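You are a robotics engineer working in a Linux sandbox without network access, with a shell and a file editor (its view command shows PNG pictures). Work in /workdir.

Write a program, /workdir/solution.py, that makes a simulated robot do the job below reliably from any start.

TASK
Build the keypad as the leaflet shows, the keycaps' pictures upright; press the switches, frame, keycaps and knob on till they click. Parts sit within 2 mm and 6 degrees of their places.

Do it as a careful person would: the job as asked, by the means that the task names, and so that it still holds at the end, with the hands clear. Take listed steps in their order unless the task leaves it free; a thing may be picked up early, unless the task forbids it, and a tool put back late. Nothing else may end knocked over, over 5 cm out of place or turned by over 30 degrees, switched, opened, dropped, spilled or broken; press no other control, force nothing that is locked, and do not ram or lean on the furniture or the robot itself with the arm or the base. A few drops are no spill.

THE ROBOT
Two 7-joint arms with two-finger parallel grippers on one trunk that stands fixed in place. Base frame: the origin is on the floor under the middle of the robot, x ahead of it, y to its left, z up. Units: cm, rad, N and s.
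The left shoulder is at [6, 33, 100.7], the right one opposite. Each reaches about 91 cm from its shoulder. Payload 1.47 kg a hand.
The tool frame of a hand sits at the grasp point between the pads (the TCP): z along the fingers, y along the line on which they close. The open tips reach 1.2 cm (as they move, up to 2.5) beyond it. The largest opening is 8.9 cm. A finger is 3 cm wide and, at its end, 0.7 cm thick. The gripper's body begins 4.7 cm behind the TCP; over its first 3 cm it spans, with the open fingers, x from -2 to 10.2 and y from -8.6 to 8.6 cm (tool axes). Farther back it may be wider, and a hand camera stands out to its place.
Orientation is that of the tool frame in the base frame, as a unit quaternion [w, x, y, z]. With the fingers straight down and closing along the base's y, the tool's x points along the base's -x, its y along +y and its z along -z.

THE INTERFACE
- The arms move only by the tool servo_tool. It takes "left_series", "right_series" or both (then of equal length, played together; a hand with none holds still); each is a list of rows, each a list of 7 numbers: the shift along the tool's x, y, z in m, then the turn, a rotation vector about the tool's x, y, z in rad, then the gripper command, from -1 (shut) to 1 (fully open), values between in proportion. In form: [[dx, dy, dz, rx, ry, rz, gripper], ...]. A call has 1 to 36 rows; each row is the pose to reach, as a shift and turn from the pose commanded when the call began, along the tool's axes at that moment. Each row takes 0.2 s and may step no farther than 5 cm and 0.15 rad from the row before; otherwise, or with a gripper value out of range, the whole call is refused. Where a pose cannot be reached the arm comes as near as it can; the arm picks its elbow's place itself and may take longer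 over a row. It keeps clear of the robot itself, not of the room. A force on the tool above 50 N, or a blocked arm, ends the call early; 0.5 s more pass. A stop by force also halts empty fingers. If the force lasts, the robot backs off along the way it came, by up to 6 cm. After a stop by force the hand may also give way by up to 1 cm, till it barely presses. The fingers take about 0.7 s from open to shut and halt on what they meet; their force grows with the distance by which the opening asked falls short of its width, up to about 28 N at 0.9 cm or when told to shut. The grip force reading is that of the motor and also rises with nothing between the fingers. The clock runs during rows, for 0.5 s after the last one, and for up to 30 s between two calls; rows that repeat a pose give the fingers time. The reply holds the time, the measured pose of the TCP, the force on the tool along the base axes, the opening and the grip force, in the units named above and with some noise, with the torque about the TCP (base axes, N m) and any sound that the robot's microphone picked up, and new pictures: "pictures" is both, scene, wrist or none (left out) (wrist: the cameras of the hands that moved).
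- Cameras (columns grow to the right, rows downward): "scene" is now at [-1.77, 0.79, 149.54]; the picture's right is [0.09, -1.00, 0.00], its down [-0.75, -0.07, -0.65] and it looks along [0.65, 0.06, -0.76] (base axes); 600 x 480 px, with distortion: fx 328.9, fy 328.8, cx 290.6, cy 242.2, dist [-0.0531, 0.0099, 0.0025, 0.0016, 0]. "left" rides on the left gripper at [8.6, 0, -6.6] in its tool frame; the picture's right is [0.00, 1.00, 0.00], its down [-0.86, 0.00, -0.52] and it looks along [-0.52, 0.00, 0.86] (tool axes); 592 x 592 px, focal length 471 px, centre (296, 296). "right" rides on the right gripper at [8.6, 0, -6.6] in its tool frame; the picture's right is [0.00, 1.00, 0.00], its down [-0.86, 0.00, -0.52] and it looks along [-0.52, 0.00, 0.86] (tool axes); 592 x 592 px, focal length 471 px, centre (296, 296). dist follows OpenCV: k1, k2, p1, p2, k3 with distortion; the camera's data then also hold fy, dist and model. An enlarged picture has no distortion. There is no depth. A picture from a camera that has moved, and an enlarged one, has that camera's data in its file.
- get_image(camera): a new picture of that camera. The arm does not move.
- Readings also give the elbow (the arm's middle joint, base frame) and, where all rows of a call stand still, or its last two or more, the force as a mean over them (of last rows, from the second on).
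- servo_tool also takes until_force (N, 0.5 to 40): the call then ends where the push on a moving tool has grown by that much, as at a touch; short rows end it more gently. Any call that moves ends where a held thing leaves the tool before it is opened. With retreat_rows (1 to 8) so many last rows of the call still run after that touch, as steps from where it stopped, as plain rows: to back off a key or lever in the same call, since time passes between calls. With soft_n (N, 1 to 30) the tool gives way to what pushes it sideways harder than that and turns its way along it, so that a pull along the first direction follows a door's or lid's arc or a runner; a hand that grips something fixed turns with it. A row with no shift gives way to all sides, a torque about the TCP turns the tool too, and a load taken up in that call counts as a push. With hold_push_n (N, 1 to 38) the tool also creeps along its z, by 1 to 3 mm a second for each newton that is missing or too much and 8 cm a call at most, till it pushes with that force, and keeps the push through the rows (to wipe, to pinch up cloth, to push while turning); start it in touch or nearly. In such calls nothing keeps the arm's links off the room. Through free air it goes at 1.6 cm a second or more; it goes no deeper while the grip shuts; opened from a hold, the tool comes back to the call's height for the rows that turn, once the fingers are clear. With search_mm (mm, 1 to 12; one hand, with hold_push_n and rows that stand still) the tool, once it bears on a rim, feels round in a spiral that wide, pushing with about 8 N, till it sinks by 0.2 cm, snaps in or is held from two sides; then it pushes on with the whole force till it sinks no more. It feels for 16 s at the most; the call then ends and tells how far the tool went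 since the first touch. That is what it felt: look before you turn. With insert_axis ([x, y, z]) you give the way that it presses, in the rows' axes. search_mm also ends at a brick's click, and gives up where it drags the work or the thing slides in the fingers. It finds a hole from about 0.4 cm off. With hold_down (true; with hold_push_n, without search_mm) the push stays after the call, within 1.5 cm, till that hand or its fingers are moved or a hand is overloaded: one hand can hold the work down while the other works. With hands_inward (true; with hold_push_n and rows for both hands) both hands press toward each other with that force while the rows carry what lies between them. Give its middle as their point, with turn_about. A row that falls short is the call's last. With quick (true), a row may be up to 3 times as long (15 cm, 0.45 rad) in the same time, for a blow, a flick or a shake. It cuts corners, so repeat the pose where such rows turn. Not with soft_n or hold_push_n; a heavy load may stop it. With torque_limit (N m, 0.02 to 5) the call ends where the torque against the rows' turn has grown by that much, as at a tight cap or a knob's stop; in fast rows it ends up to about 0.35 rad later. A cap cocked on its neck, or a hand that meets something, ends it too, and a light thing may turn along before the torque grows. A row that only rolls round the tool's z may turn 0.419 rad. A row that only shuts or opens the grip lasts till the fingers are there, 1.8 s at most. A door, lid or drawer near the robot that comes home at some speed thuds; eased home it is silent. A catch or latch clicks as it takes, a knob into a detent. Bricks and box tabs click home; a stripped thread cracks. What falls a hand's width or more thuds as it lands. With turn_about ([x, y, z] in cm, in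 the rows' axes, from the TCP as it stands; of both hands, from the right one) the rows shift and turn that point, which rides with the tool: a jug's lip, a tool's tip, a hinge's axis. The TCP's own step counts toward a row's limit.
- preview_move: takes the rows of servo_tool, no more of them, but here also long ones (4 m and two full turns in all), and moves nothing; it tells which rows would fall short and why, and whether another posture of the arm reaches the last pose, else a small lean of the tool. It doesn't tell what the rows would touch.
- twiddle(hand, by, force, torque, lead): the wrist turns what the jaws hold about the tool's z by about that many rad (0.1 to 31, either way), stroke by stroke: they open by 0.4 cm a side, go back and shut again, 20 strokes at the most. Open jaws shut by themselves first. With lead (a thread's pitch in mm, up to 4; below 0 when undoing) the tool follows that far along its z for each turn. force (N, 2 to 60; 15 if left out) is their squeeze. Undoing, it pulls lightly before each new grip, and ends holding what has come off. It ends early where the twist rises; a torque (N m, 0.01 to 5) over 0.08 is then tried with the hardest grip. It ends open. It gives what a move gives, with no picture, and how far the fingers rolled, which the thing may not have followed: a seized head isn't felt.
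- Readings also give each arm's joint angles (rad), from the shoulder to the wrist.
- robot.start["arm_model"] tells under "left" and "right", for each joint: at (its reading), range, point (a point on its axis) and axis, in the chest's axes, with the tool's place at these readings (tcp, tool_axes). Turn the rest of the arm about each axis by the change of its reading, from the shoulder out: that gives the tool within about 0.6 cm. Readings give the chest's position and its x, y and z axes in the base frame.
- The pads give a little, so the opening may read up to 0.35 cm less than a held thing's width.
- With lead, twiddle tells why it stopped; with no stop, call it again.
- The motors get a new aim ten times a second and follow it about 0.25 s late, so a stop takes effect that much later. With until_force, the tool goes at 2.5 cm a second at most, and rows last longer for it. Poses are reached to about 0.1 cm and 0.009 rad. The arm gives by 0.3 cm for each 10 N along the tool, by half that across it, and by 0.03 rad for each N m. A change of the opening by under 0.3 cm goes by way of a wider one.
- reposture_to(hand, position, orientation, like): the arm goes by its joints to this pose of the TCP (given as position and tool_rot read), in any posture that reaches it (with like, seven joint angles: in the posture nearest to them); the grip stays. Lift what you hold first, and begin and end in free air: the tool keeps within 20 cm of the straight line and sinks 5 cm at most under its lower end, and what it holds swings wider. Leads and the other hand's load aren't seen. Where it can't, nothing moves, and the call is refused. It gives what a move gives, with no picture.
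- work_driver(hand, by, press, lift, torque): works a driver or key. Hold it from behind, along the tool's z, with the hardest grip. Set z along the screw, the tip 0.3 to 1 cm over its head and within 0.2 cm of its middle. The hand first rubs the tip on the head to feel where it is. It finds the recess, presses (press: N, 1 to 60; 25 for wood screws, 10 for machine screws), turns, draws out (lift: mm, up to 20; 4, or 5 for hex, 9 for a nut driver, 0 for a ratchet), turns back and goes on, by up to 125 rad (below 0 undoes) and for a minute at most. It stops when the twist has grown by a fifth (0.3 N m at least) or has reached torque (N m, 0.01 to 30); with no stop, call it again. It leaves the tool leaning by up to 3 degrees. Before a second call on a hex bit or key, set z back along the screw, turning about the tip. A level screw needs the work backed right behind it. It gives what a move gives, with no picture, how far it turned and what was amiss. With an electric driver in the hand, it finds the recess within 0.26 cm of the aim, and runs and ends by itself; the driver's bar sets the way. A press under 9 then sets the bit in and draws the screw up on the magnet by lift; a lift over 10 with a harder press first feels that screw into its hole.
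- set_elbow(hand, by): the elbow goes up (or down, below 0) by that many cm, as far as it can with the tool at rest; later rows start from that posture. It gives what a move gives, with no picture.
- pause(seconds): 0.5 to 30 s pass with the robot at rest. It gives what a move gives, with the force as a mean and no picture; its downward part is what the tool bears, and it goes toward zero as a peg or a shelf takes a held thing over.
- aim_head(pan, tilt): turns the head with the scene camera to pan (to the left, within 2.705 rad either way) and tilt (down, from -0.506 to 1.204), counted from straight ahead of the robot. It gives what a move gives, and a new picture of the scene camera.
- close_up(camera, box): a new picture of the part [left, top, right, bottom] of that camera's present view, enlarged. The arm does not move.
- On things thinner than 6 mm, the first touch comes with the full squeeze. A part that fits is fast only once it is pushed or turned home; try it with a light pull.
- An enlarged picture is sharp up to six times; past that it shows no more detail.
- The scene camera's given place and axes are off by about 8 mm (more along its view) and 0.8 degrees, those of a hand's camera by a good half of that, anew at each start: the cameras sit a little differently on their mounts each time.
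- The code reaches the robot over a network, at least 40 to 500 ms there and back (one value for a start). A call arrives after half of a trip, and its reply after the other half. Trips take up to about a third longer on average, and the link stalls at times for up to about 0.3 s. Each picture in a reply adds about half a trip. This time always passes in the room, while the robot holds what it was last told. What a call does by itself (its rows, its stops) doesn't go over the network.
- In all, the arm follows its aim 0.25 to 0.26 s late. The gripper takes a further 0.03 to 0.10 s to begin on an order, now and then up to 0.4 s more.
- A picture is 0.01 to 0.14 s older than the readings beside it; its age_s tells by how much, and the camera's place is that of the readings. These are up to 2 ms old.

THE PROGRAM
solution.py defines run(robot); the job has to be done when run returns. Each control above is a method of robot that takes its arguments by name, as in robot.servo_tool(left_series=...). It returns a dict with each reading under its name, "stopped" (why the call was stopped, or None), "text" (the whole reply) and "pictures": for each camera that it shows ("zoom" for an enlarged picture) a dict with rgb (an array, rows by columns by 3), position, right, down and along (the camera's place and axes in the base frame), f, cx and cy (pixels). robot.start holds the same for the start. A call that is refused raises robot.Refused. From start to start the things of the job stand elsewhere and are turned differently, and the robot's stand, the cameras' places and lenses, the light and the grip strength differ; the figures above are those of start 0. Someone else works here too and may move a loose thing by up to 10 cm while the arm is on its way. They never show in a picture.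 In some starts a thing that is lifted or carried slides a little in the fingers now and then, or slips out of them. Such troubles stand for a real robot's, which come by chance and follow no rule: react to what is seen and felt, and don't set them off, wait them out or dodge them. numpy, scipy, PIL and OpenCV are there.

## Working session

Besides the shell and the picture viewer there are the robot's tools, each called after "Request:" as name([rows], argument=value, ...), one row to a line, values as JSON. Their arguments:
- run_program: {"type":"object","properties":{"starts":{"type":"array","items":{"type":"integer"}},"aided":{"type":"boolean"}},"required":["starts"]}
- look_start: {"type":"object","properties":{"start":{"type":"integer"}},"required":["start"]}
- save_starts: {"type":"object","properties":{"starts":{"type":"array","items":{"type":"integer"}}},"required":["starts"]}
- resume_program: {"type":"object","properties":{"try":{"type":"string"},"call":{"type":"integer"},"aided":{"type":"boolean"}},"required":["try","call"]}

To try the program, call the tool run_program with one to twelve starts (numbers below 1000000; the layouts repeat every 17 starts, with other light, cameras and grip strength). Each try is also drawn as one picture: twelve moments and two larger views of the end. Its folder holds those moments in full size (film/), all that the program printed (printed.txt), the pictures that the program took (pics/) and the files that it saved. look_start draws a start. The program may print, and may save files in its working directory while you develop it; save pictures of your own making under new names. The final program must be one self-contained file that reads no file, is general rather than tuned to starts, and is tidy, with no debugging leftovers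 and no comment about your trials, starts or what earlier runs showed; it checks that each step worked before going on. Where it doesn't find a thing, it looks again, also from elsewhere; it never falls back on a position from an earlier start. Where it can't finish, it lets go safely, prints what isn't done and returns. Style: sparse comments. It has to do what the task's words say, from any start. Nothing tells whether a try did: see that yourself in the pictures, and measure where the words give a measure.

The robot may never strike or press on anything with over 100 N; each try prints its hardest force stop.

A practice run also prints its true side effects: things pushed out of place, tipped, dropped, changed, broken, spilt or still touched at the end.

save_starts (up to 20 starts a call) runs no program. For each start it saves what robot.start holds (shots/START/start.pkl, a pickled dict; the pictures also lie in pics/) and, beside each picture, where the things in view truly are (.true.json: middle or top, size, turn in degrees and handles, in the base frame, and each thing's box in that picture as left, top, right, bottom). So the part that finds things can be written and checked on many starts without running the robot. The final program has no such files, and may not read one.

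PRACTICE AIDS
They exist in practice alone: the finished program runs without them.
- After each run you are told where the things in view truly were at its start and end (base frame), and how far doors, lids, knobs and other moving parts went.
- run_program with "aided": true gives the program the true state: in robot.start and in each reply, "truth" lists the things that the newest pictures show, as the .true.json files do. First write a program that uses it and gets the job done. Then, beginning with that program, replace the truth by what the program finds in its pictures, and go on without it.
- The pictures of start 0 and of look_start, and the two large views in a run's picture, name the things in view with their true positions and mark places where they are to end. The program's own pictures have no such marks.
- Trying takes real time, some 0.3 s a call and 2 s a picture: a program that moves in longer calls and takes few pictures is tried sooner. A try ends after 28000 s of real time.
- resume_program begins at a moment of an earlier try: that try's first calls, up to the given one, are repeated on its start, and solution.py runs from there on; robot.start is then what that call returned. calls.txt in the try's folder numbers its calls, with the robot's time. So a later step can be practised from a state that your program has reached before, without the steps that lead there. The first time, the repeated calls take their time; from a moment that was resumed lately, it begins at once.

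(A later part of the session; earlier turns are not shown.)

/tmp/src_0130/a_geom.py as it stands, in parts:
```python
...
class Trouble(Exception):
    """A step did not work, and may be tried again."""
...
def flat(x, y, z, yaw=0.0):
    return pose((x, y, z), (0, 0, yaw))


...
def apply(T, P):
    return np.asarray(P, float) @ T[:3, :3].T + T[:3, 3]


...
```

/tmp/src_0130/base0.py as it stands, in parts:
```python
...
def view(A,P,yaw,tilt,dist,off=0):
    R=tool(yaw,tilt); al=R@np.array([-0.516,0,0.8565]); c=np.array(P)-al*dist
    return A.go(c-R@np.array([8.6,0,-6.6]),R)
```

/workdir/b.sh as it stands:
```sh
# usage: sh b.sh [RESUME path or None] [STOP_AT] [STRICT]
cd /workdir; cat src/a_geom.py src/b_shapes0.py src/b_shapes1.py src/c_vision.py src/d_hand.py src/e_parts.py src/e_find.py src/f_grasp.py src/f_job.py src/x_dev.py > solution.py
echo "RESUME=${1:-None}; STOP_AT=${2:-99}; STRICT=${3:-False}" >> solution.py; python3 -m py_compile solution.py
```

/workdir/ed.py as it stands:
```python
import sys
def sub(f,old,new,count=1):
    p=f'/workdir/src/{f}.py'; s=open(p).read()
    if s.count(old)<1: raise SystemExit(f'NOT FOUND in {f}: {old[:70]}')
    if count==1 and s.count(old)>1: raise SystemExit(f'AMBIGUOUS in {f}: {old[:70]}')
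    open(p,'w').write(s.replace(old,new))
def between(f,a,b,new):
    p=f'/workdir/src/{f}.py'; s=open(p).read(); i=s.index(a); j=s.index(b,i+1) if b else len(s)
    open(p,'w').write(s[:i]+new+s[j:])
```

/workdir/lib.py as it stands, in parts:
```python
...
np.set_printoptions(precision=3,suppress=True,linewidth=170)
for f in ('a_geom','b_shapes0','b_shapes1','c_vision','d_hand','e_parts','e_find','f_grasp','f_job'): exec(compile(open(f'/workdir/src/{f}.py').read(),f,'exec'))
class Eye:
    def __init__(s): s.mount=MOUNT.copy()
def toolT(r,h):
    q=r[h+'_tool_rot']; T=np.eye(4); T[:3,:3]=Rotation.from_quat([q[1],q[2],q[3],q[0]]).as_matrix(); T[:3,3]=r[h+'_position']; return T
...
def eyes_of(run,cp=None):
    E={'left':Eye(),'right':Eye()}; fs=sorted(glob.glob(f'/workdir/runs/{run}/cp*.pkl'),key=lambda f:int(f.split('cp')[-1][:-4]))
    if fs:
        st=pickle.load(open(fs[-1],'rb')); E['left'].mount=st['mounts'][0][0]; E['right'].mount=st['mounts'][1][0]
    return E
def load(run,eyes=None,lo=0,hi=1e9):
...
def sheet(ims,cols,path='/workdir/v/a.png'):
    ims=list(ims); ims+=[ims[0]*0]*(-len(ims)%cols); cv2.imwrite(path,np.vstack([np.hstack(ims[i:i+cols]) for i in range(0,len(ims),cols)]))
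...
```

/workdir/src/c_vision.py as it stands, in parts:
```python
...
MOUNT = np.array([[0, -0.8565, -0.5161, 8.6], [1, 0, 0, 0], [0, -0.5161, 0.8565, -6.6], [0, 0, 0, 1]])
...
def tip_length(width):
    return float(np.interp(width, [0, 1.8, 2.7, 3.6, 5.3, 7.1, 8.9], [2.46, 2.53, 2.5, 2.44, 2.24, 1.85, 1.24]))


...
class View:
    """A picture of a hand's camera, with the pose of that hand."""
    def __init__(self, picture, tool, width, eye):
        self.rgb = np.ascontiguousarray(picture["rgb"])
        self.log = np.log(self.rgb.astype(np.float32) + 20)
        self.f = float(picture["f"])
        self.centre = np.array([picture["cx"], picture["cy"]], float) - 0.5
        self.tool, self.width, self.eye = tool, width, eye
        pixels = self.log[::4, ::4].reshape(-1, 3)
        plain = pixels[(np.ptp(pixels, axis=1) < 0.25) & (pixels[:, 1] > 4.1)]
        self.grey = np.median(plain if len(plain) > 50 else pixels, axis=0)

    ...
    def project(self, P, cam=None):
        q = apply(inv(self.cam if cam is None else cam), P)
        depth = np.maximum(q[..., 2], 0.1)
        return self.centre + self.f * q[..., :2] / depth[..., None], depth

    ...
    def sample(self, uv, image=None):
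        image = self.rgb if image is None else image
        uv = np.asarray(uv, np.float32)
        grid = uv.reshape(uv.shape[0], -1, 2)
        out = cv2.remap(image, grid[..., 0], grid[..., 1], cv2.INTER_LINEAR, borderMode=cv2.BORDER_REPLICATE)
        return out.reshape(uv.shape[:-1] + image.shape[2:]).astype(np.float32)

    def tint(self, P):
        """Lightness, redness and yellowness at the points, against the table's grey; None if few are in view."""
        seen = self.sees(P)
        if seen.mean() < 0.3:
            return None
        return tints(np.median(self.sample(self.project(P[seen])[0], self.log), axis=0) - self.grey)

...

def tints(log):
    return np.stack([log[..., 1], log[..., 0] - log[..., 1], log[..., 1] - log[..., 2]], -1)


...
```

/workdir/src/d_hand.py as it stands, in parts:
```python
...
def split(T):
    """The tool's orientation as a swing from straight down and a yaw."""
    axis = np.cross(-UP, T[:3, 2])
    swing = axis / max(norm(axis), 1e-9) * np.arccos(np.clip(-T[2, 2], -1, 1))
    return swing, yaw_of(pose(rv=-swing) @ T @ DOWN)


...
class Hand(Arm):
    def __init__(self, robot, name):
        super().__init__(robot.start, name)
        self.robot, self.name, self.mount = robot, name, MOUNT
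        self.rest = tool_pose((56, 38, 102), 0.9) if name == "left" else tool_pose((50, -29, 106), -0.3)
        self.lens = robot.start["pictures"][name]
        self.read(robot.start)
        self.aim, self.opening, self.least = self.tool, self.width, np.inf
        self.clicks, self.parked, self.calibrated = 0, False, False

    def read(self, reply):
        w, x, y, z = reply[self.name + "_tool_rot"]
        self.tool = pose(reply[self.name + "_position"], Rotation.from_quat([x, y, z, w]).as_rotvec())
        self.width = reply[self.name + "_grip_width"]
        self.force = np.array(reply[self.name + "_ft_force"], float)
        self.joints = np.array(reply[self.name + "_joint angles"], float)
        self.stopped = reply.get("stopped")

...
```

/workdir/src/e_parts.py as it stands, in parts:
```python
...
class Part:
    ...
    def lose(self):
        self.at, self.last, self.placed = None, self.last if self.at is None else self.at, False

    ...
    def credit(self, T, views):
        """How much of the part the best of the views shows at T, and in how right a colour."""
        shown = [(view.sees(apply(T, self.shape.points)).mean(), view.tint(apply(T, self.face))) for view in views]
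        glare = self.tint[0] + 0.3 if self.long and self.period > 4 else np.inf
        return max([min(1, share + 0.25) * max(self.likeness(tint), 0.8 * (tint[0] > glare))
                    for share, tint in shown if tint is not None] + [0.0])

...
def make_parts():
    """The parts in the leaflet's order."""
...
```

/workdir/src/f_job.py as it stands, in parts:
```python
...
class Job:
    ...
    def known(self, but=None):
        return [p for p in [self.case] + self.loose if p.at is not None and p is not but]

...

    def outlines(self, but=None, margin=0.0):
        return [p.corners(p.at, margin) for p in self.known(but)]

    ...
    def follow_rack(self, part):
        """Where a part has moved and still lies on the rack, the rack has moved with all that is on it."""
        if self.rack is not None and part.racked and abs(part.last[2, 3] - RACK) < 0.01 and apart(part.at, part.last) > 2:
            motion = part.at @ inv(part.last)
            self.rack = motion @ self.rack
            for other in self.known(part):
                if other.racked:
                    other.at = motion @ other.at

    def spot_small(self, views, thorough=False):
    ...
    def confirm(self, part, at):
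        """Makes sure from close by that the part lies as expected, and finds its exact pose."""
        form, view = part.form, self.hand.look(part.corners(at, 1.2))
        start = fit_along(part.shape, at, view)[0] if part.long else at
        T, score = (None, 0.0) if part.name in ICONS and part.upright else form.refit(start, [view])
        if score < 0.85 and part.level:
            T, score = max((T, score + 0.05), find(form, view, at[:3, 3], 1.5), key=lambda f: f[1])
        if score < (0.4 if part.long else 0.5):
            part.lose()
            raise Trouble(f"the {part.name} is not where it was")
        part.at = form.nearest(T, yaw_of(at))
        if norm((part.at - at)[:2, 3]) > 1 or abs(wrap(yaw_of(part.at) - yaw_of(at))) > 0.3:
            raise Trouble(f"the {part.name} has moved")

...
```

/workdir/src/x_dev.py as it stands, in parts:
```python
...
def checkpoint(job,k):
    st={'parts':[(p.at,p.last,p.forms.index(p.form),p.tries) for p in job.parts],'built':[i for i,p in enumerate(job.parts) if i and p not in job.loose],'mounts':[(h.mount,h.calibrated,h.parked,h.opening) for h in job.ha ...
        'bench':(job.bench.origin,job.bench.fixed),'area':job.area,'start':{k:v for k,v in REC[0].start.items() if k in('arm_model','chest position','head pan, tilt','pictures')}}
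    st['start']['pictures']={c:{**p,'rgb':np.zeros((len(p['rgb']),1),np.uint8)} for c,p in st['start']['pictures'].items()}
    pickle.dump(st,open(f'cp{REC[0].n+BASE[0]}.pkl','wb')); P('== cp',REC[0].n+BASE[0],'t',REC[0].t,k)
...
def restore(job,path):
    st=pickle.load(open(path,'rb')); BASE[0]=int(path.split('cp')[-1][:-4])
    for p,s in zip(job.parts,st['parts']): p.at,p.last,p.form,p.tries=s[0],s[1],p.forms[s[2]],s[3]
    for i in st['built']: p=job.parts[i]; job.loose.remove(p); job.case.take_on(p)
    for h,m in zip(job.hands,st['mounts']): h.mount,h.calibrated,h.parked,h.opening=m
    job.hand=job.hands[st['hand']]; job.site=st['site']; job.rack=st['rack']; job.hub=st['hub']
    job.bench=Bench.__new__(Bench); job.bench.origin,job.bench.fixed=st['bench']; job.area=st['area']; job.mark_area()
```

```bash
cd /workdir; export OMP_NUM_THREADS=1; cat > /tmp/e1.py <<'E'
exec(open('/workdir/ed.py').read())
sub('c_vision','self.log = np.log(self.rgb.astype(np.float32) + 20)','self.log = np.log(self.rgb.astype(np.float32) * eye.gains + 20)')
sub('c_vision','''def tints(log):''','''def colour_gains(view):
    """Gains that undo the camera's colour cast, from the grey pads of the open fingers."""
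    pads = [(x, side * view.width / 2, tip_length(view.width) - z)
            for x, side, z in itertools.product(np.linspace(-1, 1, 15), (-1, 1), np.linspace(0.6, 2.5, 15))]
    colour = view.sample(view.project(apply(view.tool, pads))[0]).mean(0) + 1
    return (colour[1] / colour) ** 0.7


def tints(log):''')
sub('d_hand','self.robot, self.name, self.mount = robot, name, MOUNT','self.robot, self.name, self.mount, self.gains = robot, name, MOUNT, 1')
sub('d_hand','''        self.read(robot.start)
''','''        self.read(robot.start)
        self.gains = colour_gains(View(self.lens, self.tool, self.width, self))
''')
sub('f_job','''    def outlines(self''','''    def doubt_small(self, but=None):
        """After a bump, any small part may have been moved into the way."""
        for part in self.known(but):
            if not part.long:
                part.lose()

    def outlines(self''')
sub('f_job','''            part.lose()
            raise Trouble(f"the fingers met something beside the {part.name}")''','''            self.tried += [G, G @ flat(0, 0, 0, np.pi)] * 2
            self.doubt_small()
            part.lose()
            raise Trouble(f"the fingers met something beside the {part.name}")''')
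sub('f_job','''            for other in self.known(part):
                if not other.long:
                    other.lose()
''','''            self.doubt_small(part)
''')
sub('x_dev',"'mounts':[(h.mount,h.calibrated,h.parked,h.opening) for h in job.hands],","'mounts':[(h.mount,h.calibrated,h.parked,h.opening) for h in job.hands],'gains':[h.gains for h in job.hands],")
sub('x_dev',"    job.hand=job.hands[st['hand']];","    for h,g in zip(job.hands,st.get('gains',(1,1))): h.gains=g\n    job.hand=job.hands[st['hand']];")
sub('x_dev',"np.zeros((len(p['rgb']),1),np.uint8)","np.zeros((len(p['rgb']),4,3),np.uint8)")
E
python3 /tmp/e1.py
sed -i "s/def __init__(s): s.mount=MOUNT.copy()/def __init__(s): s.mount=MOUNT.copy(); s.gains=1/; s/E\['right'\].mount=st\['mounts'\]\[1\]\[0\]/E['right'].mount=st['mounts'][1][0]; E['left'].gains,E['right'].gains=st.get('gains',(1,1))/" lib.py
python3 - <<'E'
exec(open('/workdir/lib.py').read())
st=pickle.load(open('shots/312/start.pkl','rb')); E=eyes_of('031_start312')
for h in E: E[h].gains=colour_gains(View(st['pictures'][h],toolT(st,h),st[h+'_grip_width'],Eye())); print(E[h].gains,E[h].gains.dtype)
V=load('031_start312',E,lo=150,hi=215)
p=make_parts()[1]; T=flat(57.32,25.5,73.8,np.radians(-101.9))
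for k,v in V.items(): print(k,v.log.dtype,v.grey,v.tint(apply(T,p.face)),round(p.credit(T,[v]),2))
ims=[]
for s,h in ((450,'left'),(312,'left'),(456,'left'),(208,'left'),(13,'left'),(451,'left')):
    st=pickle.load(open(f'shots/{s}/start.pkl','rb')); v=View(st['pictures'][h],toolT(st,h),st[h+'_grip_width'],Eye()); g=colour_gains(v)
    ims.append(cv2.resize(np.vstack([v.rgb,np.clip(v.rgb*g,0,255).astype(np.uint8)])[:,:,::-1],None,fx=.36,fy=.36,interpolation=cv2.INTER_AREA))
sheet(ims,6)
E
```

```text
[0.767 1.    1.133] float32
[0.92  1.    1.034] float32
150 float32 [4.61  4.575 4.539] None 0.0
153 float32 [4.648 4.615 4.586] [-0.597  0.022 -0.05 ] 1.0
159 float32 [4.726 4.7   4.685] [-0.606  0.037 -0.046] 0.99
162 float32 [4.726 4.718 4.716] [-0.685  0.053 -0.027] 0.96
164 float32 [4.791 4.762 4.756] [-0.632  0.023 -0.018] 1.0
166 float32 [4.648 4.605 4.575] [-0.565  0.011 -0.047] 1.0
168 float32 [4.662 4.625 4.586] [-0.529  0.021 -0.068] 1.0
170 float32 [4.746 4.718 4.696] [-0.696  0.027 -0.036] 1.0
173 float32 [4.626 4.595 4.563] [-0.488  0.026 -0.064] 1.0
175 float32 [4.698 4.691 4.653] [-0.565  0.038 -0.053] 0.99
177 float32 [4.677 4.644 4.621] [-0.657  0.032 -0.044] 1.0
181 float32 [4.618 4.575 4.551] [-0.6    0.025 -0.042] 1.0
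186 float32 [4.712 4.691 4.675] [-0.589  0.029 -0.039] 1.0
188 float32 [4.791 4.779 4.785] [-0.674  0.047 -0.021] 0.98
190 float32 [4.823 4.796 4.794] [-0.631  0.029 -0.026] 1.0
192 float32 [4.691 4.644 4.621] [-0.556  0.006 -0.039] 1.0
194 float32 [4.655 4.615 4.575] [-0.522  0.02  -0.071] 1.0
197 float32 [4.67  4.625 4.609] [-0.655  0.024 -0.034] 1.0
199 float32 [4.618 4.585 4.551] [-0.484  0.021 -0.064] 1.0
201 float32 [4.732 4.718 4.685] [-0.572  0.034 -0.062] 1.0
203 float32 [4.677 4.644 4.621] [-0.672  0.031 -0.033] 1.0
206 float32 [4.662 4.635 4.621] [-0.633  0.044 -0.036] 0.98
214 float32 [4.633 4.595 4.563] None 0.0
```

View /workdir/v/a.png

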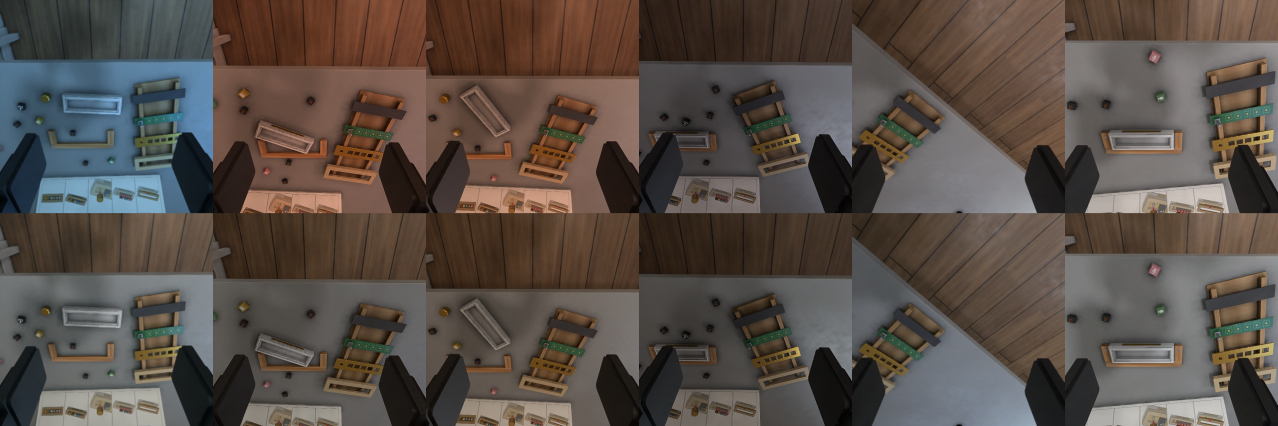

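Request:
save_starts(starts=[460,461,462,463,464,465,466,467,468,469,470,471,472,473,474,475,476,477,478,479])

```text
shots/460: start.pkl, pics/000_scene.true.json, pics/000_right.true.json, pics/000_left.true.json
shots/461: start.pkl, pics/000_scene.true.json, pics/000_right.true.json, pics/000_left.true.json
shots/462: start.pkl, pics/000_scene.true.json, pics/000_right.true.json, pics/000_left.true.json
shots/463: start.pkl, pics/000_scene.true.json, pics/000_right.true.json, pics/000_left.true.json
shots/464: start.pkl, pics/000_scene.true.json, pics/000_right.true.json, pics/000_left.true.json
shots/465: start.pkl, pics/000_scene.true.json, pics/000_right.true.json, pics/000_left.true.json
shots/466: start.pkl, pics/000_scene.true.json, pics/000_right.true.json, pics/000_left.true.json
shots/467: start.pkl, pics/000_scene.true.json, pics/000_right.true.json, pics/000_left.true.json
shots/468: start.pkl, pics/000_scene.true.json, pics/000_right.true.json, pics/000_left.true.json
shots/469: start.pkl, pics/000_scene.true.json, pics/000_right.true.json, pics/000_left.true.json
shots/470: start.pkl, pics/000_scene.true.json, pics/000_right.true.json, pics/000_left.true.json
shots/471: start.pkl, pics/000_scene.true.json, pics/000_right.true.json, pics/000_left.true.json
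shots/472: start.pkl, pics/000_scene.true.json, pics/000_right.true.json, pics/000_left.true.json
shots/473: start.pkl, pics/000_scene.true.json, pics/000_right.true.json, pics/000_left.true.json
shots/474: start.pkl, pics/000_scene.true.json, pics/000_right.true.json, pics/000_left.true.json
shots/475: start.pkl, pics/000_scene.true.json, pics/000_right.true.json, pics/000_left.true.json
shots/476: start.pkl, pics/000_scene.true.json, pics/000_right.true.json, pics/000_left.true.json
shots/477: start.pkl, pics/000_scene.true.json, pics/000_right.true.json, pics/000_left.true.json
shots/478: start.pkl, pics/000_scene.true.json, pics/000_right.true.json, pics/000_left.true.json
shots/479: start.pkl, pics/000_scene.true.json, pics/000_right.true.json, pics/000_left.true.json
```

Request:
save_starts(starts=[480,481,482,483,484,485,486,487,488,489,490,491,492,493,494,495,496,497,498,499])

```text
shots/480: start.pkl, pics/000_scene.true.json, pics/000_right.true.json, pics/000_left.true.json
shots/481: start.pkl, pics/000_scene.true.json, pics/000_right.true.json, pics/000_left.true.json
shots/482: start.pkl, pics/000_scene.true.json, pics/000_right.true.json, pics/000_left.true.json
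shots/483: start.pkl, pics/000_scene.true.json, pics/000_right.true.json, pics/000_left.true.json
shots/484: start.pkl, pics/000_scene.true.json, pics/000_right.true.json, pics/000_left.true.json
shots/485: start.pkl, pics/000_scene.true.json, pics/000_right.true.json, pics/000_left.true.json
shots/486: start.pkl, pics/000_scene.true.json, pics/000_right.true.json, pics/000_left.true.json
shots/487: start.pkl, pics/000_scene.true.json, pics/000_right.true.json, pics/000_left.true.json
shots/488: start.pkl, pics/000_scene.true.json, pics/000_right.true.json, pics/000_left.true.json
shots/489: start.pkl, pics/000_scene.true.json, pics/000_right.true.json, pics/000_left.true.json
shots/490: start.pkl, pics/000_scene.true.json, pics/000_right.true.json, pics/000_left.true.json
shots/491: start.pkl, pics/000_scene.true.json, pics/000_right.true.json, pics/000_left.true.json
shots/492: start.pkl, pics/000_scene.true.json, pics/000_right.true.json, pics/000_left.true.json
shots/493: start.pkl, pics/000_scene.true.json, pics/000_right.true.json, pics/000_left.true.json
shots/494: start.pkl, pics/000_scene.true.json, pics/000_right.true.json, pics/000_left.true.json
shots/495: start.pkl, pics/000_scene.true.json, pics/000_right.true.json, pics/000_left.true.json
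shots/496: start.pkl, pics/000_scene.true.json, pics/000_right.true.json, pics/000_left.true.json
shots/497: start.pkl, pics/000_scene.true.json, pics/000_right.true.json, pics/000_left.true.json
shots/498: start.pkl, pics/000_scene.true.json, pics/000_right.true.json, pics/000_left.true.json
shots/499: start.pkl, pics/000_scene.true.json, pics/000_right.true.json, pics/000_left.true.json
```

Request:
save_starts(starts=[500,501,502,503,504,505,506,507,508,509,510,511,512,513,514,515,516,517,518,519])

```text
shots/500: start.pkl, pics/000_scene.true.json, pics/000_right.true.json, pics/000_left.true.json
shots/501: start.pkl, pics/000_scene.true.json, pics/000_right.true.json, pics/000_left.true.json
shots/502: start.pkl, pics/000_scene.true.json, pics/000_right.true.json, pics/000_left.true.json
shots/503: start.pkl, pics/000_scene.true.json, pics/000_right.true.json, pics/000_left.true.json
shots/504: start.pkl, pics/000_scene.true.json, pics/000_right.true.json, pics/000_left.true.json
shots/505: start.pkl, pics/000_scene.true.json, pics/000_right.true.json, pics/000_left.true.json
shots/506: start.pkl, pics/000_scene.true.json, pics/000_right.true.json, pics/000_left.true.json
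shots/507: start.pkl, pics/000_scene.true.json, pics/000_right.true.json, pics/000_left.true.json
shots/508: start.pkl, pics/000_scene.true.json, pics/000_right.true.json, pics/000_left.true.json
shots/509: start.pkl, pics/000_scene.true.json, pics/000_right.true.json, pics/000_left.true.json
shots/510: start.pkl, pics/000_scene.true.json, pics/000_right.true.json, pics/000_left.true.json
shots/511: start.pkl, pics/000_scene.true.json, pics/000_right.true.json, pics/000_left.true.json
shots/512: start.pkl, pics/000_scene.true.json, pics/000_right.true.json, pics/000_left.true.json
shots/513: start.pkl, pics/000_scene.true.json, pics/000_right.true.json, pics/000_left.true.json
shots/514: start.pkl, pics/000_scene.true.json, pics/000_right.true.json, pics/000_left.true.json
shots/515: start.pkl, pics/000_scene.true.json, pics/000_right.true.json, pics/000_left.true.json
shots/516: start.pkl, pics/000_scene.true.json, pics/000_right.true.json, pics/000_left.true.json
shots/517: start.pkl, pics/000_scene.true.json, pics/000_right.true.json, pics/000_left.true.json
shots/518: start.pkl, pics/000_scene.true.json, pics/000_right.true.json, pics/000_left.true.json
shots/519: start.pkl, pics/000_scene.true.json, pics/000_right.true.json, pics/000_left.true.json
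```

```bash
cd /workdir; export OMP_NUM_THREADS=1; cat > /tmp/c3.py <<'E'
exec(open('/workdir/lib.py').read())
rows=[]
for d in sorted(glob.glob('shots/*'),key=lambda d:int(d[6:])):
    st=pickle.load(open(d+'/start.pkl','rb'))
    for h in('left','right'):
        v=View(st['pictures'][h],toolT(st,h),st[h+'_grip_width'],Eye()); k=np.log(colour_gains(v))
        g=v.rgb[...,1].astype(np.float32); d1=g-cv2.GaussianBlur(g,(0,0),1.5)
        gm=lambda im: np.hypot(cv2.Sobel(im,cv2.CV_32F,1,0),cv2.Sobel(im,cv2.CV_32F,0,1))
        a,b=gm(g),gm(cv2.GaussianBlur(g,(0,0),1.5)); top=b>np.percentile(b,99.5)
        rows.append((int(d[6:]),h=='left',k[0],k[2],np.median(np.abs(d1))/np.median(g)*100,a[top].mean()/b[top].mean(),np.median(g),np.percentile(g,99),np.percentile(g,2)))
R=np.array(rows,float); print(len(R))
for c,nm in enumerate('gainR gainB noise sharp median p99 p2'.split(),2):
    S=R[R[:,c].argsort()]; f=lambda r:f"{int(r[0])}{'RL'[int(r[1])]}:{r[c]:.2f}"
    print(nm,*map(f,S[:6]),'... med %.2f ...'%np.median(S[:,c]),*map(f,S[-6:]))
E
python3 /tmp/c3.py
```

```text
314
gainR 312L:-0.27 456L:-0.18 402L:-0.16 515R:-0.14 404L:-0.14 462L:-0.13 ... med -0.04 ... 423L:0.03 215R:0.03 452L:0.04 444L:0.04 494L:0.09 450L:0.31
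gainB 450L:-0.20 452L:-0.10 308L:-0.10 494L:-0.10 0L:-0.08 464L:-0.08 ... med -0.01 ... 456L:0.08 434R:0.08 462L:0.09 455R:0.10 16L:0.11 312L:0.12
noise 462R:0.54 412R:0.56 413R:0.59 491L:0.60 423L:0.60 456R:0.61 ... med 0.83 ... 501L:1.11 425L:1.12 461L:1.15 478L:1.16 208L:1.19 495L:1.20
sharp 473R:1.45 483R:1.46 445L:1.46 13L:1.46 213L:1.47 445R:1.48 ... med 1.76 ... 13R:2.11 2R:2.11 412L:2.11 449L:2.12 409L:2.14 502L:2.17
median 208L:55.00 495L:56.00 478L:56.00 470R:58.00 12R:58.00 12L:59.00 ... med 77.00 ... 447L:104.00 413R:104.00 462R:106.00 412R:106.00 509R:107.00 488L:114.00
p99 519R:98.00 12R:98.00 485R:99.00 517R:99.00 433R:99.00 213R:104.00 ... med 145.00 ... 492R:191.00 451L:195.00 465L:197.00 479L:198.00 455L:211.00 322L:214.00
p2 424L:11.00 207R:12.00 513L:12.00 208L:12.00 472R:12.00 475R:12.00 ... med 19.00 ... 463L:28.00 518R:28.00 491R:29.00 215R:29.00 413R:31.00 444R:32.00
```

```bash
cd /workdir; sh b.sh
```

```text
(no output)
```

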